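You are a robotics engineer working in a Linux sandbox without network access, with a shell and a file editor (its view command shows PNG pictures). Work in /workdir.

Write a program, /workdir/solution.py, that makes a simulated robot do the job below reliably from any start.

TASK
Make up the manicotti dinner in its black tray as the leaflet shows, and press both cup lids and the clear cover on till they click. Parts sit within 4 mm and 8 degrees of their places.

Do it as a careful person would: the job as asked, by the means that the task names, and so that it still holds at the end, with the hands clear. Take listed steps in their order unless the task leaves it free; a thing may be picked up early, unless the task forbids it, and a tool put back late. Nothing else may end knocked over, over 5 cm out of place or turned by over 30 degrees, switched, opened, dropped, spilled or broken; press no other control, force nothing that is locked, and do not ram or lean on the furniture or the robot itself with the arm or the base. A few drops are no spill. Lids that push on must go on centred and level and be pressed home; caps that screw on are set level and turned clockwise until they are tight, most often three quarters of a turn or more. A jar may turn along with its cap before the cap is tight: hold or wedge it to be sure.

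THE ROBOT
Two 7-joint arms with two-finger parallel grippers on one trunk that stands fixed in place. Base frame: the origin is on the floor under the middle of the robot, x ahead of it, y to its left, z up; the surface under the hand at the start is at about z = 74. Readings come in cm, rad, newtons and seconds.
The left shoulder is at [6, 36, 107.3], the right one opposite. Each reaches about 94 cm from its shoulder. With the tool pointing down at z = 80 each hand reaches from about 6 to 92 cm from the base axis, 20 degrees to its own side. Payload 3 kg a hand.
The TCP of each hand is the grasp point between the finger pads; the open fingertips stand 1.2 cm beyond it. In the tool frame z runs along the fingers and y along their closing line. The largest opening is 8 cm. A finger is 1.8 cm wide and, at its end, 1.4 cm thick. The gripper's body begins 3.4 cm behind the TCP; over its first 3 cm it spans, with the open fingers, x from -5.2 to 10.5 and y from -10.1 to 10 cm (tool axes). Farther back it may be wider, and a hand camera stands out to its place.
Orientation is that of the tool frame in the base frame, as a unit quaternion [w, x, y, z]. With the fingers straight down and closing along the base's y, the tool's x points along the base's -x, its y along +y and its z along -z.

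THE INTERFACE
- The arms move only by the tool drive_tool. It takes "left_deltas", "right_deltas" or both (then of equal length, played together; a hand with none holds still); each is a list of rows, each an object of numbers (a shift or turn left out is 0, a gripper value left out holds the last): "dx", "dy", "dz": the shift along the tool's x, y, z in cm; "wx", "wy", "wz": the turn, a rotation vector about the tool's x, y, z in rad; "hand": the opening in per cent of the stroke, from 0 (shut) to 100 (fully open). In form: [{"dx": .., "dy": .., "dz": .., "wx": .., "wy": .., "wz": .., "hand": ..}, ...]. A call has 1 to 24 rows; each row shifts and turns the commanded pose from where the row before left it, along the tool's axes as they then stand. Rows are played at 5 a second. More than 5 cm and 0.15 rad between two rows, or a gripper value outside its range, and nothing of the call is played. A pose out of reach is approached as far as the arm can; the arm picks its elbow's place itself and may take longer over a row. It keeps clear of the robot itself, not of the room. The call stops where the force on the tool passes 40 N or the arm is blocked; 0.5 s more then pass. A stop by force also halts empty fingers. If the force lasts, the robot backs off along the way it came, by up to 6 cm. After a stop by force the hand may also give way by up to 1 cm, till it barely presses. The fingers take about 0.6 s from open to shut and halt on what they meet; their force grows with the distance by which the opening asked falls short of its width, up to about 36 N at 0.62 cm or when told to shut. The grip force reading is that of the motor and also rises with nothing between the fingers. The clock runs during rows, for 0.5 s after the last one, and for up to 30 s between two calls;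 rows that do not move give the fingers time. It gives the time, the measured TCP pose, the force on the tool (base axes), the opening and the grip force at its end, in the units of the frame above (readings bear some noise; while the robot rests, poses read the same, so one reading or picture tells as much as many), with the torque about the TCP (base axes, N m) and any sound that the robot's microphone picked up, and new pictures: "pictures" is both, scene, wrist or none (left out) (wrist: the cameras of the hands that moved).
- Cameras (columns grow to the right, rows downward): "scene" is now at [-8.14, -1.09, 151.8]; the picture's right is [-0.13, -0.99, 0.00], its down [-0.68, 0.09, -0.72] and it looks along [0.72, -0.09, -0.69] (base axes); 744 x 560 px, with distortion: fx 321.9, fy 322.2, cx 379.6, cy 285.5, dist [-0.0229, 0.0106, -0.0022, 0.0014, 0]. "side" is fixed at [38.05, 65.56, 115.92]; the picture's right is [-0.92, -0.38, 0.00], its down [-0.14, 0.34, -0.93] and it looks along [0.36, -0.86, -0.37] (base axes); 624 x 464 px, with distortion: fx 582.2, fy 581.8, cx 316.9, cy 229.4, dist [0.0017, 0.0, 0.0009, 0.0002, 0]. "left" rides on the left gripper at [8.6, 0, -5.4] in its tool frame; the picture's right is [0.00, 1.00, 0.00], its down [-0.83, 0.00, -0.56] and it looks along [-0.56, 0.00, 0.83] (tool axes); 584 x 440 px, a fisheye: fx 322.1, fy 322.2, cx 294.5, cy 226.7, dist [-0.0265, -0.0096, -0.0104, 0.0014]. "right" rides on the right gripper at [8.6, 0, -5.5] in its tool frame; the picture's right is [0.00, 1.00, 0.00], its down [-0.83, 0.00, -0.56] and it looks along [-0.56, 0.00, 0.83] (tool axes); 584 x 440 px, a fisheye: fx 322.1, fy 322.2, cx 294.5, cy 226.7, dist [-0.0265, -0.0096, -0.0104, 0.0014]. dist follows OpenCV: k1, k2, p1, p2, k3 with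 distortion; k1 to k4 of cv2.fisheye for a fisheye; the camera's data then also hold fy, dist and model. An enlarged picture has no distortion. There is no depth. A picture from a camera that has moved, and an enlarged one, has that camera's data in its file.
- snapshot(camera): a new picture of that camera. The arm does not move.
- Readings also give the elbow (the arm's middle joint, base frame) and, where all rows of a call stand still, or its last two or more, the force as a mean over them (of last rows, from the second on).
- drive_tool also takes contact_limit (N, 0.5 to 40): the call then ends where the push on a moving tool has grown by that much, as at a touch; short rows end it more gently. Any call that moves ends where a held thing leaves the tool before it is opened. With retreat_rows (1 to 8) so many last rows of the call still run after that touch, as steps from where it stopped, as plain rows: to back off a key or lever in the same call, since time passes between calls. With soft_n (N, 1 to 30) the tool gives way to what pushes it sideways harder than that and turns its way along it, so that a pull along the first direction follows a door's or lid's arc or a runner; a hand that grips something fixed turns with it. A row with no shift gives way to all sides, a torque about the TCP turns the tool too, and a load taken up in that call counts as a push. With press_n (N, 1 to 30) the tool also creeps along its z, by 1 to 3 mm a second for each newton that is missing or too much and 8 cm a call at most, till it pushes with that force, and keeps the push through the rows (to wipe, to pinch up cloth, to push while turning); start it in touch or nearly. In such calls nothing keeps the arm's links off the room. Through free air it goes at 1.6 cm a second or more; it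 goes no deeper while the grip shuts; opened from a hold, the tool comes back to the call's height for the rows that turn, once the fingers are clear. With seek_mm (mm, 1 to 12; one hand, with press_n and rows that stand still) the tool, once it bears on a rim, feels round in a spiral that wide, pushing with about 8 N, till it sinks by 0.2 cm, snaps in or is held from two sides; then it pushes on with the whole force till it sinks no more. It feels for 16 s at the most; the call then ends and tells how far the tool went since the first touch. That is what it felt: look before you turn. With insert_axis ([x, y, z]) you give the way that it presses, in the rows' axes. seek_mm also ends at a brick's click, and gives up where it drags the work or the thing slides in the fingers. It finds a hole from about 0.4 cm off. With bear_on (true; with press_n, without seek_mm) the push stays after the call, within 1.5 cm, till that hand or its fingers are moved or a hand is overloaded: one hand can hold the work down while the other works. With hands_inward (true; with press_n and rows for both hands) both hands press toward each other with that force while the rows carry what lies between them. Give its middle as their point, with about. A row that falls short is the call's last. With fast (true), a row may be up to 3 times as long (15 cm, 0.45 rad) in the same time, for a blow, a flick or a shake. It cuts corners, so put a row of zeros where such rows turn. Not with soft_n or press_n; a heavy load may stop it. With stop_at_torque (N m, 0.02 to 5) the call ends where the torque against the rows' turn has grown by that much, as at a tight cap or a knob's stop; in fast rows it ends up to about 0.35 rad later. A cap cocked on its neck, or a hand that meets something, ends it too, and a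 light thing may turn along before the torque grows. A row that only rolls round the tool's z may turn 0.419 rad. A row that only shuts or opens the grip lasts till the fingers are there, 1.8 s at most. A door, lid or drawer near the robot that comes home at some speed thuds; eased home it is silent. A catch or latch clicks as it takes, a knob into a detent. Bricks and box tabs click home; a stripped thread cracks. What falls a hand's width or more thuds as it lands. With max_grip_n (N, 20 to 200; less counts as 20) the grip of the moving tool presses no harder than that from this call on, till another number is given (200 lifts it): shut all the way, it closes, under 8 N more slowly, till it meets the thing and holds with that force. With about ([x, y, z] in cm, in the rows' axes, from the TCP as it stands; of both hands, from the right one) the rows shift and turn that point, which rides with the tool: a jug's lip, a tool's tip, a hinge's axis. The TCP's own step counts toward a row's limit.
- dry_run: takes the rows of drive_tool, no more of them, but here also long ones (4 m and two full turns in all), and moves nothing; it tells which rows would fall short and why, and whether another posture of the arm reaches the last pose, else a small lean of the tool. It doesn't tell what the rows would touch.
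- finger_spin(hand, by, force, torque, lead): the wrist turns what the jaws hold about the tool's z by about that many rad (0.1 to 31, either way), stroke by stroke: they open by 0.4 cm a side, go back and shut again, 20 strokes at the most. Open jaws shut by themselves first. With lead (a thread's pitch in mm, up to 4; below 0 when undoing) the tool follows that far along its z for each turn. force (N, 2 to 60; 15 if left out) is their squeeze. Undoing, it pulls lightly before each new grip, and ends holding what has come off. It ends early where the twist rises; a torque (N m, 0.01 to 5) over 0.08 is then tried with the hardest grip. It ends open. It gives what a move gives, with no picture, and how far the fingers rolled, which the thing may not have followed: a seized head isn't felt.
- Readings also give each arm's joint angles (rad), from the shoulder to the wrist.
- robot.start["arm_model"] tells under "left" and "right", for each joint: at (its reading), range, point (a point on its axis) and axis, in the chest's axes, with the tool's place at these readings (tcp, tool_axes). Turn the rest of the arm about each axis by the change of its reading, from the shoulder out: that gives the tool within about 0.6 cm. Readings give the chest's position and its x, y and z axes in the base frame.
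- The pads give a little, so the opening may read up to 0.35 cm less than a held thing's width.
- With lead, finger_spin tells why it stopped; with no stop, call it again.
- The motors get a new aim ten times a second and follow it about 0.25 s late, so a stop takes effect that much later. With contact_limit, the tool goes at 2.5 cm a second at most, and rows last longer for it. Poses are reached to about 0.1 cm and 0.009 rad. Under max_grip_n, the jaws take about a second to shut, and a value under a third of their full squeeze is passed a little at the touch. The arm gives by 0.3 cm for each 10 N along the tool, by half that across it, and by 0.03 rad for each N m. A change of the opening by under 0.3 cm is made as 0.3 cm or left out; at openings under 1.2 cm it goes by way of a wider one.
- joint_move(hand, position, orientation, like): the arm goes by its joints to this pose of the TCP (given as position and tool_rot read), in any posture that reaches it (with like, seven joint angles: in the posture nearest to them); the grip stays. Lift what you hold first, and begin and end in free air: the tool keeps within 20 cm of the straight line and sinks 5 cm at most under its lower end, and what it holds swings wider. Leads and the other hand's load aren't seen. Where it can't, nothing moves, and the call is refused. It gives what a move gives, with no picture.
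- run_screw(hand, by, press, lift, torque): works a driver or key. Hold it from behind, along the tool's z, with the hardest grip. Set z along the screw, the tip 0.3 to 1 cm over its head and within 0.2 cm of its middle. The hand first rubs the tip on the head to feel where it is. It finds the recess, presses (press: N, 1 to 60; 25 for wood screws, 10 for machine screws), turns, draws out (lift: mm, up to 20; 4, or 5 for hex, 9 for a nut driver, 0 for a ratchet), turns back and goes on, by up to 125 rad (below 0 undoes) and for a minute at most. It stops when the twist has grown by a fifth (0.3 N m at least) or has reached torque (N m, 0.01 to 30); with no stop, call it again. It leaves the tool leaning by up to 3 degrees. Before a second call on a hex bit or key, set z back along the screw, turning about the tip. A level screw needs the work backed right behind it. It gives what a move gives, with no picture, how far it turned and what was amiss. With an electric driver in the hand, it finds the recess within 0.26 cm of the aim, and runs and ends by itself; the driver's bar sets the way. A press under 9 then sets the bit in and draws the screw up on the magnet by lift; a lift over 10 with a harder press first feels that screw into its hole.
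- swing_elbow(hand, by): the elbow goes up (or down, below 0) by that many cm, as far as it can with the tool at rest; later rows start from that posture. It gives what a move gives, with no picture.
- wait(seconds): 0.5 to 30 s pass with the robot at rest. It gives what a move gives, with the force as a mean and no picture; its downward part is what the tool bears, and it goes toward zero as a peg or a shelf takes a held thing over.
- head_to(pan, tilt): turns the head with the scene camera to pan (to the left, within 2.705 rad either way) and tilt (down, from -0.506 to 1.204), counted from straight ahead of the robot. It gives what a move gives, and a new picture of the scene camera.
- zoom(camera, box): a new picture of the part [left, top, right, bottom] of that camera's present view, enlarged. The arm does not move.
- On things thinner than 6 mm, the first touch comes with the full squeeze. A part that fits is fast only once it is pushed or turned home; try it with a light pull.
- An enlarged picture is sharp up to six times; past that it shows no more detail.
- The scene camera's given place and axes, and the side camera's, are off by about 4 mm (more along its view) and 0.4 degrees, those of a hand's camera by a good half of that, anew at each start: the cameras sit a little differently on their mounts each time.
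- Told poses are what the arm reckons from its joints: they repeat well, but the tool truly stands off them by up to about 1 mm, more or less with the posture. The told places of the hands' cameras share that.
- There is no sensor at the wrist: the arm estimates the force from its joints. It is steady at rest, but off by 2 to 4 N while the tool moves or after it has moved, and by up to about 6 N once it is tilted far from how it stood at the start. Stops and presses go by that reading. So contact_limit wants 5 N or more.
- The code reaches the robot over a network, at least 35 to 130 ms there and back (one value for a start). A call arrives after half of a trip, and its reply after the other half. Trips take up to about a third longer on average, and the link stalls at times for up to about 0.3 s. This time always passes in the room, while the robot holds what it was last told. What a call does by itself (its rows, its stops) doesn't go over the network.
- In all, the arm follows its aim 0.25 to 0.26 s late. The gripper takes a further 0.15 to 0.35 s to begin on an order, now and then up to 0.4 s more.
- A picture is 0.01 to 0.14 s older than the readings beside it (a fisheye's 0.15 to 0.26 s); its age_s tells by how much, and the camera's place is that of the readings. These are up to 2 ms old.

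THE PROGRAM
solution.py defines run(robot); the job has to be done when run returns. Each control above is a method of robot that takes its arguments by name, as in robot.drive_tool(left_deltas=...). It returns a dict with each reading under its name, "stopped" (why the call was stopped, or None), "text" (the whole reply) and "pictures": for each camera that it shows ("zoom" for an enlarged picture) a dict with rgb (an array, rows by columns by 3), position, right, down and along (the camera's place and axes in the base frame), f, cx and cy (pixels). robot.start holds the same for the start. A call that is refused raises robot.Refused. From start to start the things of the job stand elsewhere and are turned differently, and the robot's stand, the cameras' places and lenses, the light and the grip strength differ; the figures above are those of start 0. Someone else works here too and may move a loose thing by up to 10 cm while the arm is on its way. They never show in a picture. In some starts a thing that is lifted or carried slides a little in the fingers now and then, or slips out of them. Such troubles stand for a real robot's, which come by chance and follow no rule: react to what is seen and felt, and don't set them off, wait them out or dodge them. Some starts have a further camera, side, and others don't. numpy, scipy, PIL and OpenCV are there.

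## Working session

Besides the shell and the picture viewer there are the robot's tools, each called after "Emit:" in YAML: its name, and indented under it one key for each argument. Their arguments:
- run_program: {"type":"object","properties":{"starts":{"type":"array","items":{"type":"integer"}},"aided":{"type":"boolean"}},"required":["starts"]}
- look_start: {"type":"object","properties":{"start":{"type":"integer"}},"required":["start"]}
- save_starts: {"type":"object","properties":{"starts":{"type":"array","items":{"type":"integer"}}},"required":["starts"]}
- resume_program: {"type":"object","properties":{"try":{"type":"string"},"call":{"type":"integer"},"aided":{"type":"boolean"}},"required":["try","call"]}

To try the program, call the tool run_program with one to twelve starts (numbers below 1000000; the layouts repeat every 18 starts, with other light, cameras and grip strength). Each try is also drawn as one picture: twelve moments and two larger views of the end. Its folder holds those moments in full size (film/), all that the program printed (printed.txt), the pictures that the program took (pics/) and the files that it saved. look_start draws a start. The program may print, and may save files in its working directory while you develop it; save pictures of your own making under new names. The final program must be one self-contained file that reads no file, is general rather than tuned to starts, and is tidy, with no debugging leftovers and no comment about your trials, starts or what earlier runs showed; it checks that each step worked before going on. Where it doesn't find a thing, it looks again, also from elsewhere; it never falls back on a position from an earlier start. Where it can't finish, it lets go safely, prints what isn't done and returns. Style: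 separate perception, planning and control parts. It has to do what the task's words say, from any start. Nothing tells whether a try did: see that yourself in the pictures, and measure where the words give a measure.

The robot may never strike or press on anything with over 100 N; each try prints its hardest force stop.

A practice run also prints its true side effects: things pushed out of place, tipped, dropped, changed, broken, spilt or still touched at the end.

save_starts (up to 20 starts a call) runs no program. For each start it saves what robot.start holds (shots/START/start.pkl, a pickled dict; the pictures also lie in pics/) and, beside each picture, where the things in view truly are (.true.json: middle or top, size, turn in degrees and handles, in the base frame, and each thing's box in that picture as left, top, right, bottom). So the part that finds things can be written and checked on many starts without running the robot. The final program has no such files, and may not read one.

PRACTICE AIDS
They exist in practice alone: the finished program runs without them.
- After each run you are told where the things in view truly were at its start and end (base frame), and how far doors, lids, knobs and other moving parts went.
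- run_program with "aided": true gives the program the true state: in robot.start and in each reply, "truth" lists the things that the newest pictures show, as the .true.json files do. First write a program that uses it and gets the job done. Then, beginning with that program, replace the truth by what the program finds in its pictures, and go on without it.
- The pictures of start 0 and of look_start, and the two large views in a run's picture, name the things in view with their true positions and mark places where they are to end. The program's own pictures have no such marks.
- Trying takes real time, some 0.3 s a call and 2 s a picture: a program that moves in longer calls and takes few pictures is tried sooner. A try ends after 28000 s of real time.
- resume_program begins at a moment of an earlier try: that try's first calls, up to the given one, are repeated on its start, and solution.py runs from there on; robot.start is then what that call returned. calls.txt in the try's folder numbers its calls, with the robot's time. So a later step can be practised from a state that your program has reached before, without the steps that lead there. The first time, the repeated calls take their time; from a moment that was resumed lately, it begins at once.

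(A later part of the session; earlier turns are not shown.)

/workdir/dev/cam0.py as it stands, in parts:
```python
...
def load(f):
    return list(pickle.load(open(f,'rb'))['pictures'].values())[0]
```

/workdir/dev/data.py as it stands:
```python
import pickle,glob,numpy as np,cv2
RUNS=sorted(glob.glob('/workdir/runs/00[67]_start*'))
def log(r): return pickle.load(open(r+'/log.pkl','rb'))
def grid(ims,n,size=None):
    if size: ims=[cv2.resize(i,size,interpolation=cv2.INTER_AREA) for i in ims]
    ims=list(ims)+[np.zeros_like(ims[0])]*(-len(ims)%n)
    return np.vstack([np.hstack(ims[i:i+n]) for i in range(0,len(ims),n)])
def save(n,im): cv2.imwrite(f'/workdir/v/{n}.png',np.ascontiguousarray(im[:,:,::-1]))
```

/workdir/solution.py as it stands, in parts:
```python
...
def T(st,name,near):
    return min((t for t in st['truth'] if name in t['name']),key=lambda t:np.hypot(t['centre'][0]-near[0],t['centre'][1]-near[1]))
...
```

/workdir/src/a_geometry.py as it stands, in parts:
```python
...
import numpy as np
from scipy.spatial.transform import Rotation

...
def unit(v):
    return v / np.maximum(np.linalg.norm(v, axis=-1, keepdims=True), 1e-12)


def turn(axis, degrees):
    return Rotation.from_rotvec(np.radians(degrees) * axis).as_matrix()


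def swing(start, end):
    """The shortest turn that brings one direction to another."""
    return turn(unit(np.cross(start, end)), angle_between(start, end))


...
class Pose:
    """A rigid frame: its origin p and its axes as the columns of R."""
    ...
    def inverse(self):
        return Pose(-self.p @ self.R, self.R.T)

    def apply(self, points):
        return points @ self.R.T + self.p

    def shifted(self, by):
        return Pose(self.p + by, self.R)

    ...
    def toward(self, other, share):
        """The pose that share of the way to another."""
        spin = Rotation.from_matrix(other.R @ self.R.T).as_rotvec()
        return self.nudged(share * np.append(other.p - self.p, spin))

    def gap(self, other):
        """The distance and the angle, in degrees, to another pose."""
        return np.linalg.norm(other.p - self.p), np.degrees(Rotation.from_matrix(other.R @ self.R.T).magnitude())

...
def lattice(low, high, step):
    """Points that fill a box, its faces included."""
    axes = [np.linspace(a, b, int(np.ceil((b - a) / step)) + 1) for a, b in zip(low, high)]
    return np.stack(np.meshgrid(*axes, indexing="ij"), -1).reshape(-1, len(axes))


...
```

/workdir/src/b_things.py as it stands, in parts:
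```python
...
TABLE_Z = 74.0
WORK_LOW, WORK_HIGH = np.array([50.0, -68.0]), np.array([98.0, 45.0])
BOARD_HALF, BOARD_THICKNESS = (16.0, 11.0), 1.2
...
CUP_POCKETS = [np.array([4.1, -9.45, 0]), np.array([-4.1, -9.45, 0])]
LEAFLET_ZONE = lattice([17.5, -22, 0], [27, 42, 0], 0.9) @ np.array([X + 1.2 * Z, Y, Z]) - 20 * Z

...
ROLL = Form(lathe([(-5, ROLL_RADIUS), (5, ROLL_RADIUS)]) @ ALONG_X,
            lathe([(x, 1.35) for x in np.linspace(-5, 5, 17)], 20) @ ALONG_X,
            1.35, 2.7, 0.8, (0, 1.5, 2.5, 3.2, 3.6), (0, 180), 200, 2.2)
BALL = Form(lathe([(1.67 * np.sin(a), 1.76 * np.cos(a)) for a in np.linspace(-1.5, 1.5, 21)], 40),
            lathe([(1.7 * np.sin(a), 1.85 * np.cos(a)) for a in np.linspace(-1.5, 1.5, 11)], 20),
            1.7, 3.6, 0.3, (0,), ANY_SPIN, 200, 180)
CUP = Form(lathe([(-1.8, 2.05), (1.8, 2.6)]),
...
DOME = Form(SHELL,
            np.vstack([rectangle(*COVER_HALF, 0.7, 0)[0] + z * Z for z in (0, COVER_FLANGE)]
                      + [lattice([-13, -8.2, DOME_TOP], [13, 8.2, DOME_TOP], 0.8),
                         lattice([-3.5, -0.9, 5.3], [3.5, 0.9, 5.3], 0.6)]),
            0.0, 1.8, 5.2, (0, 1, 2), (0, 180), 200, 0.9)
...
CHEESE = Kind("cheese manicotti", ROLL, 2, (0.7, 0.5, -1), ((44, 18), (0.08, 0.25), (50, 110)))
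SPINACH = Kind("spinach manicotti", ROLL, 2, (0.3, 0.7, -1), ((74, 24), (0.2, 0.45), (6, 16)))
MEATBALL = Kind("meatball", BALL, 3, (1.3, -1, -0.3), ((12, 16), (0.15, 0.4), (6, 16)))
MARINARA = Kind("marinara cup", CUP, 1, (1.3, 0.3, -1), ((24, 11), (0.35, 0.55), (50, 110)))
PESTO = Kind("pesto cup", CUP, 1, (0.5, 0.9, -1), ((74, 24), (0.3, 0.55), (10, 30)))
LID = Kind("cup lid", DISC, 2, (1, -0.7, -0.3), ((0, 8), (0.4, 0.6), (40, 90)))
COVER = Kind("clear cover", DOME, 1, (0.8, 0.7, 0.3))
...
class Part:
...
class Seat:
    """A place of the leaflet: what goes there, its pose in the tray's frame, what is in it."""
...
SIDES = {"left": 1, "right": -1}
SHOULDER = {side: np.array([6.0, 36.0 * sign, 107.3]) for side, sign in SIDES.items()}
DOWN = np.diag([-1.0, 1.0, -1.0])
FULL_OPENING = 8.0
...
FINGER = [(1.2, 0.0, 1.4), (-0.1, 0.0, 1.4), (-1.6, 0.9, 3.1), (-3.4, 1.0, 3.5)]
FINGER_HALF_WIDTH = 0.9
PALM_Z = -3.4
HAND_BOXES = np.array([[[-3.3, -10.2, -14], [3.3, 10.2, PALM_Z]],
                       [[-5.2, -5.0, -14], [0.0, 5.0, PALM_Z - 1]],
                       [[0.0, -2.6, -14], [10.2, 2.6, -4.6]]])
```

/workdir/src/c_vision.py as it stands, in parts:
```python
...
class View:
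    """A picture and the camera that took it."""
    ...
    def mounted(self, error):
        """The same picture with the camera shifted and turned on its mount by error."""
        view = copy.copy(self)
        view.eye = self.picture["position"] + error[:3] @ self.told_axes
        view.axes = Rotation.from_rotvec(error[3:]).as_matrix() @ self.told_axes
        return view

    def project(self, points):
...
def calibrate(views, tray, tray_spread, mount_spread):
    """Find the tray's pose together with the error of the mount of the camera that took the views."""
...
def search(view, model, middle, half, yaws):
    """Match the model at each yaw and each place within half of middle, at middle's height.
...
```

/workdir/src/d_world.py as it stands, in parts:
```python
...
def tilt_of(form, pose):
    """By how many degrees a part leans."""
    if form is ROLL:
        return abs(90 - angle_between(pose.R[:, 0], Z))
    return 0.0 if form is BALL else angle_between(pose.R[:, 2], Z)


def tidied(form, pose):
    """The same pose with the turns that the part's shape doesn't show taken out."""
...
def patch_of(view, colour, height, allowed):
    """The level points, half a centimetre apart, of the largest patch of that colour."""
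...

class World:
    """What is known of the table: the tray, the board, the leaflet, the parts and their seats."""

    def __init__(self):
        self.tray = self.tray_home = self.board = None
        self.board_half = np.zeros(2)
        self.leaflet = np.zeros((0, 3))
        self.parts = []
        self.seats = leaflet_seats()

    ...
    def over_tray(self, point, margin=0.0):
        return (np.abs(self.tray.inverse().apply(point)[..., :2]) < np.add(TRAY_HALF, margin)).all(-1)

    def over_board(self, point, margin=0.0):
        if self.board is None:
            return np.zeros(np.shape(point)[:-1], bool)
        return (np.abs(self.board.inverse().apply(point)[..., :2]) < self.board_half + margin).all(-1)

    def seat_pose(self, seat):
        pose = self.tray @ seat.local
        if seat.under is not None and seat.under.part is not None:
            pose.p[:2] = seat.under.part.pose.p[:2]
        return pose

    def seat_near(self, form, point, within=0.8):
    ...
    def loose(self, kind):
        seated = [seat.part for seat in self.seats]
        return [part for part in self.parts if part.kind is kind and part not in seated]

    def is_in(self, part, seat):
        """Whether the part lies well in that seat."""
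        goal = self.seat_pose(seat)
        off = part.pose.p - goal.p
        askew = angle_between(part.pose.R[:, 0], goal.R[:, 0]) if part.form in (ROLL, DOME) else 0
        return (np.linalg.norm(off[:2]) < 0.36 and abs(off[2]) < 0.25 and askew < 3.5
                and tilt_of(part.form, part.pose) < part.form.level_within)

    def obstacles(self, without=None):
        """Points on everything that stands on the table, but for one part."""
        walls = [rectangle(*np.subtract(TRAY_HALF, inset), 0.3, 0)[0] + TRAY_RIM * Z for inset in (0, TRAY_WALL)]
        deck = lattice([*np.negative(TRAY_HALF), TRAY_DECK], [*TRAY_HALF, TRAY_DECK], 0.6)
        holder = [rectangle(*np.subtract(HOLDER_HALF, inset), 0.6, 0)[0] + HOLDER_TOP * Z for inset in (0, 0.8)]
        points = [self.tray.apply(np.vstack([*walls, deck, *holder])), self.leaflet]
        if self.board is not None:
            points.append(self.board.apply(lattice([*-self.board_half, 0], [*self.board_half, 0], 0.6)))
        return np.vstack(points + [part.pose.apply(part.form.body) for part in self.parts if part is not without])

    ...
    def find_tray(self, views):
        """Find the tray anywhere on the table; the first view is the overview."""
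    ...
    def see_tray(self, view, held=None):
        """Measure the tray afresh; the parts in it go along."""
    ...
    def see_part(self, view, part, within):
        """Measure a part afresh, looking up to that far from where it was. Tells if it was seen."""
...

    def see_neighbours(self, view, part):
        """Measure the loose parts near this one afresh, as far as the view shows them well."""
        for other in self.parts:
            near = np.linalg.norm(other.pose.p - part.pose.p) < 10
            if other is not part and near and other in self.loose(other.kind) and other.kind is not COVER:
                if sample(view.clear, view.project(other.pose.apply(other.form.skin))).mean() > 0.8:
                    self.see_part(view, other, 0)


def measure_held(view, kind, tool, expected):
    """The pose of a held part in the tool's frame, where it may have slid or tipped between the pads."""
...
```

```bash
cd /workdir && python - <<'E'
import re
s=open('src/b_things.py').read()
s=s.replace("LEAFLET_ZONE = lattice([17.5, -22, 0], [27, 42, 0], 0.9) @ np.array([X + 1.2 * Z, Y, Z]) - 20 * Z",
"LEAFLET_ZONE = lattice([0, -22, 0], [10, 40, 0], 0.9) @ np.array([X + 1.2 * Z, Y, Z]) + 17.5 * X")
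s=s.replace("1.7, 3.6, 0.3, (0,)","1.7, 3.6, 0.45, (0,)")
s+='''
HAND_UNDERSIDE = np.vstack([lattice(low * [1, 1, 0] + high[2] * Z, high, 1.2) for low, high in HAND_BOXES])
'''
open('src/b_things.py','w').write(s)

s=open('src/d_world.py').read()
s=re.sub(r'def patch_of.*?\n\n\nclass World','class World',s,flags=re.S)
s=s.replace('''        self.board_half = np.zeros(2)
        self.leaflet = np.zeros((0, 3))
''','')
s=s.replace("< self.board_half + margin).all(-1)","< np.add(BOARD_HALF, margin)).all(-1)")
s=s.replace('''        pose = self.tray @ seat.local
        if seat.under is not None and seat.under.part is not None:
            pose.p[:2] = seat.under.part.pose.p[:2]
        return pose
''','''        return self.tray @ seat.local
''')
s=s.replace('''        points = [self.tray.apply(np.vstack([*walls, deck, *holder])), self.leaflet]
        if self.board is not None:
            points.append(self.board.apply(lattice([*-self.board_half, 0], [*self.board_half, 0], 0.6)))
''','''        points = [self.tray.apply(np.vstack([*walls, deck, *holder, LEAFLET_ZONE]))]
        if self.board is not None:
            top = lattice([*np.negative(BOARD_HALF), BOARD_THICKNESS], [*BOARD_HALF, BOARD_THICKNESS], 0.6)
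            points.append(self.board.apply(top))
''')
s=re.sub(r'    def find_tray.*?    def find_loose_parts','''    def find_tray(self, overview, views):
        """Look for the tray all over the overview and fit it in the other views. Tells if it was found."""
        fits = [fit(TRAY, views, pose @ Pose(R=turn(Z, spin)), [1, 1, 0.3, 1e-4, 1e-4, 0.05], FAR_REACHES)
                for _, pose in search(overview, TRAY, WORK_MIDDLE, WORK_HALF, range(-90, 90, 6))[:3]
                for spin in (0, 180)]
        pose, quality = max(fits, key=lambda result: result[1], default=(None, 0))
        if quality > 0.6:
            self.tray = self.tray_home = Pose([*pose.p[:2], TABLE_Z], turn(Z, pose.yaw))
        return quality > 0.6

    def find_board(self, overview):
        for _, pose in search(overview, BOARD, WORK_MIDDLE, WORK_HALF, range(-90, 90, 5))[:1]:
            self.board = fit(BOARD, [overview], pose, [1, 1, 0.02, 1e-4, 1e-4, 0.05], FAR_REACHES)[0]

    def find_loose_parts''',s,flags=re.S)
s=s.replace('''    def is_in(self, part, seat):''','''    def is_free(self, part, pose, margin):
        """Whether the part would keep that far from all other parts at that pose."""
        others = [other.pose.apply(other.form.body) for other in self.parts if other is not part]
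        return not others or cKDTree(np.vstack(others)).query(pose.apply(part.form.body))[0].min() > margin

    def is_in(self, part, seat):''')
open('src/d_world.py','w').write(s)

s=open('src/b_things.py').read()
s=s.replace("WORK_LOW, WORK_HIGH = np.array([50.0, -68.0]), np.array([98.0, 45.0])","WORK_MIDDLE, WORK_HALF = np.array([74.0, -12.0, TABLE_Z]), np.array([24.0, 56.0])")
open('src/b_things.py','w').write(s)
s=open('src/a_geometry.py').read()
s=s.replace("from scipy.spatial.transform import Rotation","from scipy.spatial import cKDTree\nfrom scipy.spatial.transform import Rotation")
open('src/a_geometry.py','w').write(s)
E
cat > src/e_planning.py <<'E'


# ======================================================================================
# Planning
# ======================================================================================

PITCHES = (-24, -16, -8, 0, 4, 8, 12, 15)       # degrees that the fingers lean away from the hand's camera
WRIST_RANGE = (-160, 112)
LEAST_REACH, LEAST_ROOM = 0.6, 0.2
STOPOVER_COST = 1.5


def pointing_down(point, yaw=0.0, pitch=0.0):
    return Pose(point, turn(Z, yaw) @ turn(Y, -pitch) @ DOWN)


def bearing(side, point):
    """The direction, in degrees, in which the point lies from that arm's shoulder."""
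    x, y, _ = point - SHOULDER[side]
    return np.degrees(np.arctan2(y, x))


def spare_reach(side, tool):
    """How much farther the arm could stretch at that pose of its tool."""
    along = tool.R[:, 2]
    wrist = tool.p - WRIST_TO_TCP * along - SHOULDER[side]
    depth = wrist @ along
    return ARM_LENGTH - np.hypot(depth, np.sqrt(wrist @ wrist - depth ** 2) - WRIST_OFFSET)


def wrist_roll(side, tool):
    """About how the arm's last joint stands at that pose of its tool, in degrees."""
    roll = SIDES[side] * (Pose(R=tool.R @ DOWN).yaw - bearing(side, tool.p))
    return (roll + 225) % 360 - 225


def finger_room(tool, width, obstacles):
    """How far each finger can open from a part of that width; below zero where the hand doesn't fit."""
    local = tool.inverse().apply(obstacles)
    high = local[local[:, 2] < PALM_Z + 0.5]
    if any(((high > low - 0.5) & (high < top + 0.5)).all(1).any() for low, top in HAND_BOXES):
        return -np.inf
    if tool.apply(hand_points(width))[:, 2].min() < TABLE_Z + 0.05:
        return -np.inf
    x, y, z = np.abs(local[:, 0]), np.abs(local[:, 1]) - width / 2, local[:, 2]
    beside = (x < FINGER_HALF_WIDTH + 0.25) & (y > 0.05) & (z < FINGER[0][0])
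    heights, _, backs = np.array(FINGER[::-1]).T
    return np.min(y[beside] - np.interp(z[beside], heights, backs), initial=2.0)


@dataclass
class Grasp:
    tool: Pose
    room: float
    cost: float


def grasps(form, pose, obstacles, tools=None):
    """The best grasp of a part at that pose for each way to hold it: hand, pitch, shift and end.

    tools, the present poses of the hands, makes those grasps cheaper that need little turning.
    """
    near = obstacles[np.linalg.norm((obstacles - pose.p)[:, :2], axis=1) < 17]
    near = near[near[:, 2] > pose.p[2] - 3]
    best = {}
    for pitch, shift, spin in itertools.product(PITCHES, form.grip_shifts, form.spins):
        height = form.grip_height + 0.5 * abs(np.sin(np.radians(pitch)))
        tool = pose @ pointing_down(height * Z - shift * turn(Z, spin)[:, 0], spin, pitch)
        able = [side for side in SIDES if spare_reach(side, tool) > LEAST_REACH
                and WRIST_RANGE[0] < wrist_roll(side, tool) < WRIST_RANGE[1]]
        room = finger_room(tool, form.width, near) if able else 0
        for side in able if room > LEAST_ROOM else ():
            cost = (0.025 * abs(pitch) + 0.12 * abs(shift) + 0.003 * abs(wrist_roll(side, tool))
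                    + 1.5 * max(1.8 - spare_reach(side, tool), 0) + 1.5 * max(1.0 - room, 0)
                    + 4 * max(0.45 - room, 0) + (0.004 * tools[side].gap(tool)[1] if tools else 0))
            way = (side, pitch, shift, spin if form is DOME else 0)
            if way not in best or cost < best[way].cost:
                best[way] = Grasp(tool, room, cost)
    return best


@dataclass
class Move:
    """One hand takes a part and sets it in a seat; cost includes what is left to do after that."""

    side: str
    part: Part
    seat: Seat
    pick: Grasp
    place: Grasp
    cost: float


def cheapest_way(picks, places):
    """The cost and the way to hold a part that suit both ends of a move best."""
    return min(((pick.cost + places[way].cost, way) for way, pick in picks.items() if way in places),
               default=(np.inf, None))


def stopovers(world, part, seat):
    """Empty seats and free spots on the board where a part can wait for the other hand."""
    seats = [other for other in world.seats if other.kind.form is part.form and other is not seat
             and not other.clicks and world.is_free(part, world.seat_pose(other), 0.3)]
    spots = []
    if world.board is not None and part.form is not DOME:
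        half = BOARD_HALF - np.abs(part.form.body[:, :2]).max(0) - 1.5
        height = BOARD_THICKNESS + part.form.foot
        poses = [world.board @ Pose(point) for point in lattice([*-half, height], [*half, height], 2.5)]
        poses.sort(key=lambda pose: np.linalg.norm(pose.p - SHOULDER["right"]))
        free = (pose for pose in poses if world.is_free(part, pose, 1.5))
        spots = [Seat("board", part.kind, world.tray.inverse() @ pose) for pose in itertools.islice(free, 0, 6, 2)]
    return [stop for stop in seats + spots if np.linalg.norm(world.seat_pose(stop).p - part.pose.p) > 1.5]


def plan_move(world, part, seat, tools):
    """The next move that brings the part to its seat, straight or by a stopover; None if there is none."""
    obstacles = world.obstacles(without=part)
    picks = grasps(part.form, part.pose, obstacles, tools)
    places = grasps(part.form, world.seat_pose(seat), obstacles)
    cost, way = cheapest_way(picks, places)
    move = way and Move(way[0], part, seat, picks[way], places[way], cost)
    for stop in stopovers(world, part, seat) if picks and cost > STOPOVER_COST else ():
        there = grasps(part.form, world.seat_pose(stop), obstacles)
        first, way = cheapest_way(picks, there)
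        total = first + cheapest_way(there, places)[0] + STOPOVER_COST * (1 if stop in world.seats else 2)
        if total < cost:
            cost, move = total, Move(way[0], part, stop, picks[way], there[way], total)
    return move


def setting_pose(form, tool, held, goal):
    """The pose of the tool, near the given one, that brings a part held like that to the goal."""
    now = (tool @ held).R
    if form is DOME:
        correction = goal.R @ now.T
    elif form is ROLL:
        correction = swing(now[:, 0], goal.R[:, 0] * np.sign(now[:, 0] @ goal.R[:, 0]))
    else:
        correction = np.eye(3) if form is BALL else swing(now[:, 2], goal.R[:, 2])
    return Pose(goal.p - correction @ tool.R @ held.p, correction @ tool.R)


class Relief:
    """The height of what stands on the table, widened by a centimetre all round."""

    SIZE, CELL = 400, 0.5

    def __init__(self, obstacles):
        heights = np.full((self.SIZE, self.SIZE), TABLE_Z, np.float32)
        np.maximum.at(heights, self.cells(obstacles), obstacles[:, 2])
        self.heights = cv2.dilate(heights, np.ones((5, 5)))

    def cells(self, points):
        cells = np.rint((points - WORK_MIDDLE)[:, :2] / self.CELL).astype(int) + self.SIZE // 2
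        return tuple(cells.clip(0, self.SIZE - 1).T)

    def safe_height(self, tool, bulk):
        """The lowest height of the TCP at which bulk, points in the tool's frame, clears everything."""
        points = tool.apply(bulk)
        return tool.p[2] + (self.heights[self.cells(points)] - points[:, 2]).max()


def at_least(pose, height):
    return pose.shifted(max(height - pose.p[2], 0) * Z)


def route(side, start, end, bulk, relief, margin):
    """Poses that take the tool up, across and down to end, no higher than it must go."""
    middle = start.toward(end, 0.5)
    if abs(wrist_roll(side, start) - wrist_roll(side, end)
           + SIDES[side] * (bearing(side, start.p) - bearing(side, end.p))) > 180:
        middle = Pose(middle.p, turn(Z, 180) @ middle.R)
    ways = []
    for detour in (0, 4, 8):
        corners = [start, middle.shifted(-detour * X), end]
        height = margin + max(relief.safe_height(a.toward(b, share), bulk) for a, b in zip(corners, corners[1:])
                              for share in np.linspace(0, 1, 14))
        ways.append((height + 0.2 * detour, [at_least(pose, height) for pose in corners] + [end]))
    return min(ways, key=lambda way: way[0])[1]


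def calibration_poses(side, tray):
    """Three poses that show the tray to a hand's camera from one point and different sides."""
    point = tray.p + 12 * Z
    while spare_reach(side, pointing_down(point)) < 3:
        point = point + 0.5 * unit((SHOULDER[side] - point) * [1, 1, 0])
    return [pointing_down(point, bearing(side, point) + turned) for turned in (-55, 55, 0)]
E
cat > src/f_control.py <<'E'


# ======================================================================================
# Control
# ======================================================================================

PARKED = {"left": pointing_down([60, 58, 98]), "right": pointing_down([60, -64, 100])}
LOOKOUTS = {"left": [pointing_down([72, y, TABLE_Z + 22]) for y in (24, 2)],
            "right": [pointing_down([72, y, TABLE_Z + 22]) for y in (-20, -44)]}
SCENE_MOUNT_SPREAD = (0.4, 0.4, 0.6, 0.007, 0.007, 0.007)
HAND_MOUNT_SPREAD = (0.2, 0.2, 0.3, 0.006, 0.006, 0.006)
MOST_ROWS, ROW_TURN = 24, 7.0
TOUCH_N = 5
PRESS_N = (14, 22, 30)
HOVER = 2.2
MOVES_PER_SEAT = 10


class Mishap(Exception):
    """A step went wrong in a way that a fresh look may put right."""


class OutOfSight(Mishap):
    """A part isn't where it was thought to be."""


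class Unfinished(Exception):
    """The job can't be brought to its end."""


class Arm:
    """One arm with its gripper and its camera."""

    def __init__(self, robot, side):
        self.robot, self.side, self.reply = robot, side, robot.start
        self.aim = self.pose
        self.mount = np.zeros(6)
        self.hold = None            # the opening at which it holds a part
        self.clicked = False

    @property
    def pose(self):
        w, x, y, z = self.reply[f"{self.side}_tool_rot"]
        return Pose(self.reply[f"{self.side}_position"], Rotation.from_quat([x, y, z, w]).as_matrix())

    @property
    def opening(self):
        return self.reply[f"{self.side}_grip_width"]

    def drive(self, rows, end, **options):
        """Play rows that lead to the pose end. Tells if they ran through."""
        self.reply = self.robot.drive_tool(**{f"{self.side}_deltas": rows}, **options)
        self.clicked |= "snap" in self.reply["text"]
        distance, angle = end.gap(self.pose)
        lost_track = self.reply["stopped"] or "press_n" in options or distance > 0.3 or angle > 1.5
        self.aim = end.toward(self.pose, 1.0 if lost_track else 0.3)
        if self.hold is not None and self.opening < self.hold - 0.5:
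            self.hold = None
            raise Mishap("the part slipped out of the fingers")
        return not self.reply["stopped"]

    def follow(self, poses, step, **options):
        """Go through the poses in rows of at most step. Tells if the arm got there unstopped."""
        stops = [self.aim]
        for goal in poses:
            start, (distance, angle) = stops[-1], stops[-1].gap(goal)
            count = int(np.ceil(max(distance / step, angle / ROW_TURN) - 0.002))
            stops += [start.toward(goal, (i + 1) / count) for i in range(count)]
        for first in range(0, len(stops) - 1, MOST_ROWS):
            batch = stops[first:first + MOST_ROWS + 1]
            changes = [a.inverse() @ b for a, b in zip(batch, batch[1:])]
            rows = [dict(zip(("dx", "dy", "dz", "wx", "wy", "wz"),
                             map(float, [*change.p, *Rotation.from_matrix(change.R).as_rotvec()])))
                    for change in changes]
            if not self.drive(rows, batch[-1], **options):
                return False
        return True

    def go(self, *poses, step=4.0):
        if not self.follow(poses, step):
            raise Mishap(f"the {self.side} arm was stopped on its way")

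    def feel_toward(self, goal):
        """Creep to the goal, or till the tool touches something."""
        self.follow([goal], 0.3, contact_limit=TOUCH_N)

    def rise(self, by):
        self.go(self.aim.shifted(by * Z), step=1.5)

    def open_to(self, opening):
        self.hold = None
        if abs(opening - self.opening) > 0.1:
            self.drive([{"hand": float(100 * min(opening / FULL_OPENING, 1))}, {}], self.aim)

    def close_on(self, form):
        self.clicked = False
        self.drive([{"hand": 0}, {}, {}], self.aim, max_grip_n=form.squeeze)
        if abs(self.opening - form.width) > 0.55:
            self.open_to(max(self.opening, form.width) + 0.45)
            raise Mishap("the fingers missed the part")
        self.hold = self.opening

    def press(self, force, **options):
        self.drive([{}] * 8, self.aim, press_n=force, **options)

    def look(self):
        self.reply = self.robot.wait(seconds=0.5)
        picture = self.robot.snapshot(camera=self.side)["pictures"][self.side]
        return View(picture, self.pose, self.opening).mounted(self.mount)


class Head:
    """The scene camera."""

    def __init__(self, robot):
        self.robot, self.mount = robot, np.zeros(6)

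    def overview(self):
        x, y, z = WORK_MIDDLE - self.robot.start["pictures"]["scene"]["position"]
        reply = self.robot.head_to(pan=float(np.arctan2(y, x)), tilt=float(np.arctan2(-z, np.hypot(x, y))))
        return View(reply["pictures"]["scene"]).mounted(self.mount)

    def close_ups(self, overview):
        """Enlarged views of the left, middle and right of the table, each with the middle of what it shows."""
        looks = []
        for y in (30, -1, -32):
            middle = WORK_MIDDLE + y * Y
            pixel, half = overview.project(middle + Z), 0.27 * overview.focal * np.array([1, 0.75])
            reply = self.robot.zoom(camera="scene", box=[int(v) for v in (*(pixel - half), *(pixel + half))])
            looks.append((View(reply["pictures"]["zoom"]).mounted(self.mount), middle[:2], (24, 18)))
        return looks


class Cook:
    """Does the job step by step and checks each step."""

    def __init__(self, robot):
        self.world, self.head = World(), Head(robot)
        self.arms = {side: Arm(robot, side) for side in SIDES}

    def make_dinner(self):
        self.set_up()
        *contents, cover = self.world.seats
        for _ in range(3):
            for seat in contents:
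                self.fill(seat)
            if self.inspect(contents):
                self.fill(cover)
                return
        raise Unfinished("parts keep leaving their places")

    # ---- moving about ----

    def travel(self, arm, goal):
        """Take an empty hand to the goal, over everything on the table."""
        if np.linalg.norm((goal.p - arm.aim.p)[:2]) < 1 and goal.gap(arm.aim)[1] < 5:
            return arm.go(goal)
        relief = Relief(self.world.obstacles())
        poses = route(arm.side, arm.aim, goal, hand_points(FULL_OPENING), relief, 2.5)
        arm.go(*[at_least(pose, TABLE_Z + 10) for pose in poses[:-1]], goal)

    def park(self, *sides):
        for arm in (self.arms[side] for side in sides):
            if arm.aim.gap(PARKED[arm.side])[0] > 1:
                self.travel(arm, PARKED[arm.side])
                arm.open_to(FULL_OPENING)

    def take_arm(self, side):
        self.park(*(other for other in SIDES if other != side))
        return self.arms[side]

    def look_from(self, arm, pose):
        """Look with an open hand from that pose, or from as much higher as the things around ask for."""
        relief = Relief(self.world.obstacles())
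        self.travel(arm, at_least(pose, relief.safe_height(pose, hand_points(FULL_OPENING)) + 0.8))
        arm.open_to(FULL_OPENING)
        return arm.look()

    def let_go(self):
        """Set down whatever a hand still holds, and lift the hands off the work."""
        for arm in self.arms.values():
            if arm.hold is not None:
                opening, arm.hold = arm.hold + 0.6, None
                arm.feel_toward(arm.aim.shifted((TABLE_Z + 1.4 - arm.aim.p[2]) * Z))
                arm.open_to(opening)
            arm.follow([at_least(arm.aim, TABLE_Z + 10)], 1.5)

    # ---- getting to know the table ----

    def hand_looks(self):
        for side, poses in LOOKOUTS.items():
            for pose in poses:
                yield self.look_from(self.take_arm(side), pose), pose.p[:2], (20, 15)

    def set_up(self):
        """Find the tray, set the cameras right by it, and find all else."""
        world = self.world
        self.park(*SIDES)
        overview = self.head.overview()
        close_ups = [look[0] for look in self.head.close_ups(overview)]
        if not (world.find_tray(overview, close_ups)
                or any(world.find_tray(view, [view]) for view, *_ in self.hand_looks())):
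            raise Unfinished("the tray is nowhere to be seen")
        for side in SIDES:
            arm = self.take_arm(side)
            views = [self.look_from(arm, pose) for pose in calibration_poses(side, world.tray)]
            tray, mount, quality = calibrate(views, world.tray, 0.6, HAND_MOUNT_SPREAD)
            if quality > 0.5:
                world.tray, world.tray_home, arm.mount = tray, tray, mount
        self.head.mount = calibrate(close_ups, world.tray, 1e-3, SCENE_MOUNT_SPREAD)[1]
        self.survey()

    def survey(self, thorough=False):
        """Find the loose parts from the head, and also from the hands if need be."""
        self.park(*SIDES)
        overview = self.head.overview()
        looks = self.head.close_ups(overview)
        self.world.find_board(overview)
        self.world.find_loose_parts(looks)
        if thorough or len(self.world.parts) < len(self.world.seats):
            self.world.find_loose_parts(looks + list(self.hand_looks()))

    def inspect(self, seats):
        """Check from above that the parts are still in these seats. Tells if they all are."""
        world = self.world
        arm = self.take_arm("right")
        doubtful = [seat for seat in seats if not any(other.under is seat for other in seats)]
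        for yaw in (0, -90):
            view = self.look_from(arm, pointing_down(world.tray.p + 13 * Z, world.tray.yaw + yaw))
            world.see_tray(view)
            doubtful = [seat for seat in doubtful if not world.confirm(view, seat)]
        for seat in doubtful:
            seat.part = None
        if doubtful:
            self.survey()
        return not doubtful

    # ---- one seat ----

    def fill(self, seat):
        """Keep moving parts of the right kind till one lies in the seat."""
        sought = 0
        for _ in range(MOVES_PER_SEAT):
            if seat.part is not None:
                return
            try:
                self.advance(seat)
            except Mishap as mishap:
                print(f"{seat.kind.name} for the {seat.name}: {mishap}; looking again")
                self.let_go()
                self.survey(thorough=isinstance(mishap, OutOfSight) and sought > 0)
                sought += isinstance(mishap, OutOfSight)
        if seat.part is None:
            raise Unfinished(f"no {seat.kind.name} could be set in the {seat.name}")

    def plan(self, part, seat):
        return plan_move(self.world, part, seat, {side: arm.aim for side, arm in self.arms.items()})

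    def advance(self, seat):
        """Bring a part to the seat, or to a stopover on its way there."""
        world = self.world
        parts = world.loose(seat.kind)
        if not parts:
            raise OutOfSight("none is in sight")
        parts = [part for part in parts if world.over_tray(part.pose.p)] or parts
        moves = [move for move in (self.plan(part, seat) for part in parts) if move]
        if not moves:
            raise Mishap("no hand can take it")
        move = self.close_in(min(moves, key=lambda move: move.cost + 0.1 * move.pick.tool.gap(move.place.tool)[0]), seat)
        if move is not None:
            arm = self.arms[move.side]
            held = self.pick(arm, move)
            self.carry(arm, move, held)
            self.place(arm, move, held)
            self.check(arm, move, seat)

    def close_in(self, move, seat):
        """Measure the part from ever nearer till it lies still. Gives the move to make; None if it is seated."""
        part, height, within = move.part, 7.0, 11.0
        for _ in range(6):
            arm, before = self.take_arm(move.side), part.pose
            view = self.look_from(arm, move.pick.tool.shifted(height * Z))
            if not self.world.see_part(view, part, within):
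                raise OutOfSight("it isn't where it was")
            self.world.see_neighbours(view, part)
            if not seat.clicks and self.world.is_in(part, seat):
                seat.part = part
                return None
            looked, move = move, self.plan(part, seat)
            if move is None:
                raise Mishap("no hand can take it")
            shift, turned = looked.pick.tool.gap(move.pick.tool)
            still = np.linalg.norm(part.pose.p - before.p) < 0.35
            if height < 5 and still and move.side == looked.side and turned < 20:
                return move
            height, within = (3.5, 3.0) if shift < 4 and move.side == looked.side else (7.0, 11.0)
        raise Mishap("it doesn't lie still")

    def pick(self, arm, move):
        """Take the part. Gives its pose in the tool's frame."""
        tool, form = move.pick.tool, move.part.form
        above = tool.shifted(tool.R[:, 2] * (arm.aim.p[2] - tool.p[2]) / tool.R[2, 2])
        arm.go(above)
        arm.open_to(form.width + min(move.pick.room, 1.8))
        arm.feel_toward(tool)
        if (tool.p - arm.pose.p) @ tool.R[:, 2] > 0.3:
            arm.go(above, step=1.0)
            raise Mishap("the fingers came down on something")
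        arm.close_on(form)
        return tool.inverse() @ move.part.pose

    def carry(self, arm, move, held):
        """Bring the held part over its seat."""
        body = held.apply(move.part.form.body)
        margin = 1.0 + 0.08 * np.linalg.norm(body, axis=1).max()
        relief = Relief(self.world.obstacles(without=move.part))
        arm.go(*route(arm.side, arm.aim, move.place.tool.shifted(HOVER * Z),
                      np.vstack([body, hand_points(arm.hold)]), relief, margin), step=1.5)

    def line_up(self, arm, move, held):
        """Measure the held part and the tray in one picture. Gives the tool's pose that seats the part."""
        part = move.part
        for _ in range(3):
            view = arm.look()
            seen, quality = measure_held(view, part.kind, arm.pose, held)
            held = seen if quality > 0.35 else held
            part.pose = arm.pose @ held
            if part.kind is not COVER:
                self.world.see_tray(view, part)
            goal = setting_pose(part.form, move.place.tool, held, self.world.seat_pose(move.seat))
            shift, turned = arm.pose.gap(goal.shifted(HOVER * Z))
            arm.go(goal.shifted(HOVER * Z), step=1.0)
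            if shift < 0.5 and turned < 1.5:
                break
        return goal

    def place(self, arm, move, held):
        """Lower the part into its seat, press it home if it has to click, and let it go."""
        seat, form = move.seat, move.part.form
        goal = self.line_up(arm, move, held)
        for offset in (0 * X, 0.2 * X, -0.2 * X, 0.2 * Y, -0.2 * Y):
            aim = goal.shifted(self.world.tray.R @ offset)
            if offset.any():
                arm.go(arm.aim.shifted(0.6 * Z), aim.shifted(1.5 * Z), step=0.6)
            arm.feel_toward(aim.shifted(-0.25 * Z))
            if arm.pose.p[2] - goal.p[2] < 0.45:
                break
        for force in PRESS_N:
            if seat.clicks and not arm.clicked:
                arm.press(force)
        if seat.clicks and not arm.clicked:
            arm.press(PRESS_N[-1], seek_mm=3)
        arm.open_to(form.width + np.clip(move.place.room, 0.45, 0.9))
        arm.go(arm.aim.shifted(-3 * arm.aim.R[:, 2]), step=1.0)
        move.part.pose = self.world.seat_pose(seat)

    def check(self, arm, move, seat):
        """See where the part lies now; it counts as seated if that is right and it clicked where it must."""
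        world, part = self.world, move.part
        view = self.look_from(arm, move.place.tool.shifted(5 * Z))
        if part.kind is not COVER:
            world.see_tray(view)
        seen = world.see_part(view, part, 3.0)
        if move.seat is seat and (arm.clicked if seat.clicks else seen and world.is_in(part, seat)):
            seat.part = part


def run(robot):
    cook = Cook(robot)
    try:
        cook.make_dinner()
    except (Mishap, Unfinished, robot.Refused) as trouble:
        print(f"Giving up: {trouble}.")
    try:
        cook.let_go()
        cook.park(*SIDES)
    except (Mishap, robot.Refused) as trouble:
        print(f"The hands couldn't be parked: {trouble}.")
    missing = [f"{seat.kind.name} ({seat.name})" for seat in cook.world.seats if seat.part is None]
    print("Not done: " + ", ".join(missing) if missing else "The dinner is made up; lids and cover clicked home.")
E
python - <<'E'
s=open('/workdir/src/b_things.py').read()
s=s.replace('''DOWN = np.diag''','''ARM_LENGTH, WRIST_OFFSET, WRIST_TO_TCP = 71.94, 8.8, 20.7
DOWN = np.diag''')
s+='''

def hand_points(opening):
    """Points on the underside of the hand and of its fingers at that opening, in the tool's frame."""
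    fingers = [[x, side * (opening / 2 + y), z] for side in (1, -1) for z, near, far in FINGER
               for y in (near, far) for x in (-FINGER_HALF_WIDTH, FINGER_HALF_WIDTH)]
    return np.vstack([fingers, HAND_UNDERSIDE])
'''
open('/workdir/src/b_things.py','w').write(s)
s=open('/workdir/src/d_world.py').read()
s=s.replace('''        """Points on everything that stands on the table, but for one part."""
''','''        """Points on everything that is known to stand on the table, but for one part."""
        if self.tray is None:
            return np.zeros((0, 3))
''')
s=s.replace('''    def see_neighbours(''','''    def confirm(self, view, seat):
        """Whether the view shows the seat's part in it."""
        part, pose = seat.part, self.seat_pose(seat)
        part.pose = pose
        seen = self.see_part(view, part, 0) and np.linalg.norm((part.pose.p - pose.p)[:2]) < 0.6
        part.pose = pose
        return seen

    def see_neighbours(''')
open('/workdir/src/d_world.py','w').write(s)
E
cat > dev/hooks.py <<'E'


# ---- development hooks ----
import pickle, time, builtins, traceback
np.set_printoptions(precision=2, suppress=True, linewidth=200)
KN={'frozen cheese manicotti':CHEESE,'frozen spinach manicotti':SPINACH,'frozen meatball':MEATBALL,'marinara portion cup':MARINARA,'pesto portion cup':PESTO,'portion cup lid':LID,'dome cover':COVER}
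DEV=dict(truth=[],log=[],n=0,t=0,tag='',cook=None)
def note(*a):
    with open('out.txt','a') as f: f.write('[%d %.0fs] '%(DEV['n'],DEV['t'])+' '.join(map(str,a))+'\n')
def print(*a): builtins.print(*a); note('PRINT',*a)
def tpose(t): return Pose(np.subtract(t['centre'],[0,0,2.6*('cover' in t['name'])]),turn(Z,t['yaw']+(90 if 'manicotti' in t['name'] else 0)))
def err(kind,pose):
    c=[t for t in DEV['truth'] if KN.get(t['name']) is kind]
    if not c: return ''
    t=min(c,key=lambda t:np.linalg.norm(tpose(t).p-pose.p)); P=tpose(t); e=pose.p-P.p
    return 'ERR %s yaw %.1f tilt %.1f/%s %s'%(e,(pose.yaw-P.yaw+90)%180-90 if kind.form in(ROLL,DOME) else 0,tilt_of(kind.form,pose),t['tilt'] if kind.form is not BALL else 0,'BIG' if np.linalg.norm(e)>0.35 else '')
class Spy:
    def __init__(s,robot): s.r=robot; s.start=robot.start; s.Refused=robot.Refused
    def __getattr__(s,name):
        def call(**kw):
            r=getattr(s.r,name)(**kw); DEV['n']+=1; DEV['t']=r.get('time_s',DEV['t'])
            if r.get('pictures') and 'truth' in r: DEV['truth']=r['truth']
            extra=[l for l in r['text'].split('\n') if not l.startswith(('time_s','left_','right_','left joints','right joints','chest','head','stopped in row')) and 'stops so far' not in l]
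            if name in('drive_tool','wait') and (r['stopped'] or extra):
                h='left' if 'left_deltas' in kw else 'right'
                note('  ',name,{k:v for k,v in kw.items() if 'deltas' not in k},r[h+'_position'],r[h+'_wrist_force'],(r['stopped'] or '')[:90],[e[:140] for e in extra])
            return r
        return call
def keep(view,**k):
    c=DEV['cook']; w=c.world
    DEV['log'].append(dict(tag=DEV['tag'],n=DEV['n'],pic=view.picture,truth=DEV['truth'],tray=w.tray and (w.tray.p,w.tray.R),home=w.tray and (w.tray_home.p,w.tray_home.R),board=w.board and (w.board.p,w.board.R),
        parts=[(p.kind.name,p.pose.p,p.pose.R,next((i for i,s in enumerate(w.seats) if s.part is p),None)) for p in w.parts],calls=[],**k))
def wrap(owner,name,after=None,before=None):
    f=getattr(owner,name) if owner else globals()[name]
    def g(*a,**k):
        b=before(*a,**k) if before else None
        r=f(*a,**k)
        if after: after(r,b,*a,**k)
        return r
    setattr(owner,name,g) if owner else globals().__setitem__(name,g)
def tagger(t):
    def b(*a,**k): DEV['tag']=t
    return b
for n in ('set_up','survey','inspect','close_in','line_up','check'): wrap(Cook,n,before=tagger(n))
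wrap(Arm,'look',lambda v,b,arm:keep(v,hand=arm.side,tool=(arm.pose.p,arm.pose.R),opening=arm.opening,mount=arm.mount))
wrap(Head,'overview',lambda v,b,h:keep(v,hand=None,mount=h.mount))
wrap(Head,'close_ups',lambda L,b,h,o:[keep(l[0],hand=None,mount=h.mount,region=l[1:]) for l in L])
wrap(None,'calibrate',lambda r,b,*a:note('calibrate',r[0].p,'%.2f'%r[0].yaw,r[1][:3],np.degrees(r[1][3:]),'q%.2f'%r[2]))
wrap(World,'find_loose_parts',lambda r,b,w,l:[note('  loose',p.kind.name,p.pose.p,err(p.kind,p.pose)) for p in w.parts if p in w.loose(p.kind)])
def _sp(r,b,w,v,part,within):
    DEV['log'][-1]['calls'].append(('see_part',w.parts.index(part),within,(b.p,b.R),r,(part.pose.p,part.pose.R)))
    e=err(part.kind,part.pose)
    if within or 'BIG' in e or not r: note('  see',DEV['tag'],len(DEV['log'])-1,part.kind.name,within,r,part.pose.p,'%.0f'%part.pose.yaw,'moved',part.pose.p-b.p,e)
wrap(World,'see_part',_sp,lambda w,v,part,within:part.pose)
wrap(World,'see_tray',lambda r,b,w,*a:note('  tray',r,w.tray.p-w.tray_home.p,'%.2f'%(w.tray.yaw-w.tray_home.yaw)))
def _mh(r,b,v,kind,tool,ex):
    DEV['log'][-1]['calls'].append(('held',kind.name,(ex.p,ex.R),(r[0].p,r[0].R),r[1]))
    note('  held',len(DEV['log'])-1,r[0].p-ex.p,'%.1f'%r[0].gap(ex)[1],'q%.2f'%r[1],err(kind,tool@r[0]))
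wrap(None,'measure_held',_mh)
def _desc(g,side): T=Pose(R=g.tool.R@DOWN); return '%s yaw %.0f pitch %.0f room %.2f reach %.1f'%(g.tool.p,T.yaw,np.degrees(np.arcsin(T.R[2,0])),g.room,spare_reach(side,g.tool))
wrap(Cook,'pick',lambda r,b,c,arm,m:note('  gripped',arm.opening,arm.pose.p-m.pick.tool.p),lambda c,arm,m:note('MOVE',m.part.kind.name,m.side,'->',m.seat.name,'cost %.1f'%m.cost,'|',_desc(m.pick,m.side),'|',_desc(m.place,m.side)))
wrap(Cook,'line_up',lambda g,b,*a:DEV.__setitem__('goal',g))
wrap(Arm,'feel_toward',lambda r,b,arm,g:note('  felt',arm.pose.p-g.p,'%.2f'%arm.pose.gap(g)[1],arm.reply[arm.side+'_wrist_force']))
wrap(Cook,'check',lambda r,b,c,arm,m,seat:note('  checked',seat.part is not None,'off',m.part.pose.p-c.world.seat_pose(m.seat).p,'click',arm.clicked))
wrap(Cook,'__init__',lambda r,b,c,robot:DEV.__setitem__('cook',c))
_run=run
def run(robot):
    t0=time.process_time()
    try: _run(Spy(robot))
    except Exception: note(traceback.format_exc()); builtins.print(traceback.format_exc()[-600:])
    note('cpu %.0f'%(time.process_time()-t0)); pickle.dump(DEV['log'],open('log.pkl','wb'))
E
cat > dev/build.sh <<'E'
#!/bin/sh
# usage: build.sh [extra files appended]
cd /workdir && cat src/[a-f]*.py "$@" > solution.py && python -c "import solution" && wc -l solution.py
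E
chmod +x dev/build.sh; dev/build.sh dev/hooks.py
```

```text
1563 solution.py
```

```bash
cd /workdir && cat > /tmp/pl.py <<'E'
exec(open('dev/lib.py').read())
import json
def desc(g,side): T=Pose(R=g.tool.R@DOWN); return 'y%4.0f p%3.0f room%.2f re%.1f'%(T.yaw,np.degrees(np.arcsin(T.R[2,0])),g.room,min(spare_reach(side,g.tool),9))
def world_of(s):
    T=json.load(open(f'shots/{s}/pics/000_scene.true.json'))['things']
    W=World(); W.tray=W.tray_home=Pose([77.6,-14,74])
    for t in T:
        if t['name'] in KN: W.parts.append(Part(KN[t['name']],tidied(KN[t['name']].form,tpose(t))))
        if 'board' in t['name']: W.board=Pose([*t['centre'][:2],74],turn(Z,t['yaw']+(90 if t['size'][0]<t['size'][1] else 0)))
    return W
if __name__=='__main__':
  for s in map(int,sys.argv[1:]):
    W=world_of(s); t0=time.time(); n=0; worst=0
    if len(W.parts)<12: print(s,'parts',len(W.parts)); continue
    for seat in W.seats:
        while seat.part is None:
            parts=W.loose(seat.kind); parts=[p for p in parts if W.over_tray(p.pose.p)] or parts
            ms=[m for m in (plan_move(W,p,seat,{h:pointing_down([60,0,90]) for h in SIDES}) for p in parts) if m]
            if not ms: print(s,'NO PLAN',seat.name); break
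            m=min(ms,key=lambda m:m.cost+0.1*m.pick.tool.gap(m.place.tool)[0]); held=m.pick.tool.inverse()@m.part.pose
            body=held.apply(m.part.form.body)
            R=route(m.side,m.pick.tool,m.place.tool.shifted(2.2*Z),np.vstack([body,hand_points(m.part.form.width)]),Relief(W.obstacles(m.part)),1+.08*np.linalg.norm(body,axis=1).max())
            n+=1; worst=max(worst,m.cost)
            if len(sys.argv)<4: print('%-18s %-5s %-22s cost %.1f sh %.1f | %s | %s | lift %.1f det %.0f'%(m.part.kind.name,m.side,m.seat.name[:22],m.cost,np.hypot(*(m.pick.tool.p-m.part.pose.p)[:2]),desc(m.pick,m.side),desc(m.place,m.side),R[0].p[2]-m.pick.tool.p[2],(R[0].p[0]+R[2].p[0])/2-R[1].p[0]))
            m.part.pose=W.seat_pose(m.seat)
            if m.seat is seat: seat.part=m.part
    print(s,'moves',n,'worst %.1f'%worst,'%.0fs'%(time.time()-t0))
E
OPENBLAS_NUM_THREADS=1 timeout 500 python /tmp/pl.py 6 12
```

```text
spinach manicotti  left  slot 1                 cost 5.6 sh 3.6 | y  14 p 12 room1.18 re2.7 | y   0 p 12 room0.45 re2.3 | lift 3.1 det 0
spinach manicotti  right slot 4                 cost 1.6 sh 1.5 | y   0 p  4 room0.50 re1.7 | y   0 p  4 room2.00 re6.2 | lift 2.8 det 0
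cheese manicotti   left  slot 1                 cost 6.4 sh 3.6 | y  19 p 12 room1.02 re9.0 | y   0 p 12 room0.45 re2.3 | lift 5.1 det 0
cheese manicotti   right slot 3                 cost 2.4 sh 1.5 | y   0 p  4 room0.50 re1.7 | y   0 p  4 room0.50 re5.0 | lift 2.8 det 0
spinach manicotti  left  slot 1                 cost 6.8 sh 3.2 | y  12 p 12 room0.70 re5.1 | y   0 p 12 room0.43 re1.9 | lift 4.0 det 0
spinach manicotti  right slot 2                 cost 2.4 sh 1.5 | y   0 p  4 room0.50 re1.7 | y   0 p  4 room0.50 re3.5 | lift 3.1 det 0
cheese manicotti   left  slot 1                 cost 2.5 sh 3.6 | y  18 p 12 room2.00 re7.5 | y   0 p 12 room0.45 re2.3 | lift 4.9 det 0
meatball           left  round pocket 1         cost 2.1 sh 0.0 | y   0 p  0 room1.52 re6.2 | y -30 p  0 room0.86 re2.4 | lift 2.6 det 0
meatball           right round pocket 3         cost 0.3 sh 0.0 | y   0 p  0 room0.85 re6.7 | y  15 p  0 room2.00 re9.0 | lift 2.9 det 0
meatball           left  round pocket 2         cost 0.7 sh 0.0 | y -15 p 12 room2.00 re9.0 | y -30 p 12 room0.98 re2.8 | lift 2.7 det 0
meatball           left  round pocket 1         cost 0.2 sh 0.0 | y   0 p  0 room2.00 re9.0 | y -30 p  0 room0.86 re2.4 | lift 4.4 det 0
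pesto cup          right front cup pocket       cost 0.1 sh 0.0 | y   0 p  0 room2.00 re2.0 | y  15 p  0 room1.33 re9.0 | lift 3.9 det 0
marinara cup       right back cup pocket        cost 0.9 sh 0.0 | y  15 p 15 room2.00 re1.9 | y  15 p 15 room1.53 re8.0 | lift 3.9 det 0
cup lid            right top of the marinara cu cost 0.1 sh 0.0 | y   0 p  0 room2.00 re9.0 | y  15 p  0 room2.00 re3.6 | lift 5.3 det 0
cup lid            right top of the pesto cup   cost 0.1 sh 0.0 | y   0 p  0 room2.00 re9.0 | y  15 p  0 room1.86 re9.0 | lift 5.3 det 0
clear cover        right tray's rim             cost 0.4 sh 0.0 | y  -7 p  0 room2.00 re9.0 | y -90 p  0 room2.00 re5.6 | lift 6.9 det 0
6 moves 16 worst 6.8 3s
spinach manicotti  left  slot 1                 cost 5.6 sh 3.6 | y   7 p 12 room1.15 re3.0 | y   0 p 12 room0.45 re2.3 | lift 3.1 det 0
spinach manicotti  right slot 4                 cost 1.6 sh 1.5 | y   0 p  4 room0.50 re1.7 | y   0 p  4 room2.00 re6.2 | lift 2.8 det 0
cheese manicotti   left  slot 1                 cost 6.7 sh 3.2 | y  11 p 12 room0.77 re6.3 | y   0 p 12 room0.43 re1.9 | lift 4.4 det 0
cheese manicotti   right slot 3                 cost 2.4 sh 1.5 | y   0 p  4 room0.50 re1.7 | y   0 p  4 room0.50 re5.0 | lift 2.8 det 0
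spinach manicotti  left  slot 1                 cost 6.3 sh 3.6 | y   5 p 12 room2.00 re5.1 | y   0 p 12 room0.45 re2.3 | lift 3.1 det 0
spinach manicotti  right slot 2                 cost 2.4 sh 1.5 | y   0 p  4 room0.50 re1.7 | y   0 p  4 room0.50 re3.5 | lift 3.1 det 0
cheese manicotti   left  slot 1                 cost 2.5 sh 3.6 | y  12 p 12 room2.00 re8.0 | y   0 p 12 room0.45 re2.3 | lift 4.9 det 0
meatball           left  round pocket 1         cost 2.1 sh 0.0 | y   0 p  0 room1.56 re6.7 | y -30 p  0 room0.86 re2.4 | lift 2.6 det 0
meatball           right round pocket 3         cost 0.3 sh 0.0 | y   0 p  0 room0.85 re6.7 | y  15 p  0 room2.00 re9.0 | lift 2.9 det 0
meatball           left  round pocket 2         cost 0.7 sh 0.0 | y -15 p 12 room2.00 re9.0 | y -30 p 12 room0.98 re2.8 | lift 2.7 det 0
meatball           left  round pocket 1         cost 0.2 sh 0.0 | y   0 p  0 room2.00 re9.0 | y -30 p  0 room0.86 re2.4 | lift 3.6 det 0
pesto cup          right front cup pocket       cost 0.3 sh 0.0 | y   0 p  4 room2.00 re2.1 | y  15 p  4 room1.33 re9.0 | lift 3.9 det 0
marinara cup       right back cup pocket        cost 2.6 sh 0.0 | y-165 p-24 room2.00 re1.8 | y -75 p-24 room1.67 re2.1 | lift 3.9 det 0
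cup lid            right top of the marinara cu cost 0.1 sh 0.0 | y   0 p  0 room1.52 re9.0 | y  15 p  0 room2.00 re3.6 | lift 5.3 det 0
cup lid            right top of the pesto cup   cost 0.1 sh 0.0 | y   0 p  0 room2.00 re9.0 | y  15 p  0 room1.86 re9.0 | lift 5.3 det 0
clear cover        right tray's rim             cost 0.4 sh 0.0 | y   9 p  0 room2.00 re9.0 | y -90 p  0 room2.00 re5.6 | lift 6.9 det 0
12 moves 16 worst 6.7 3s
```

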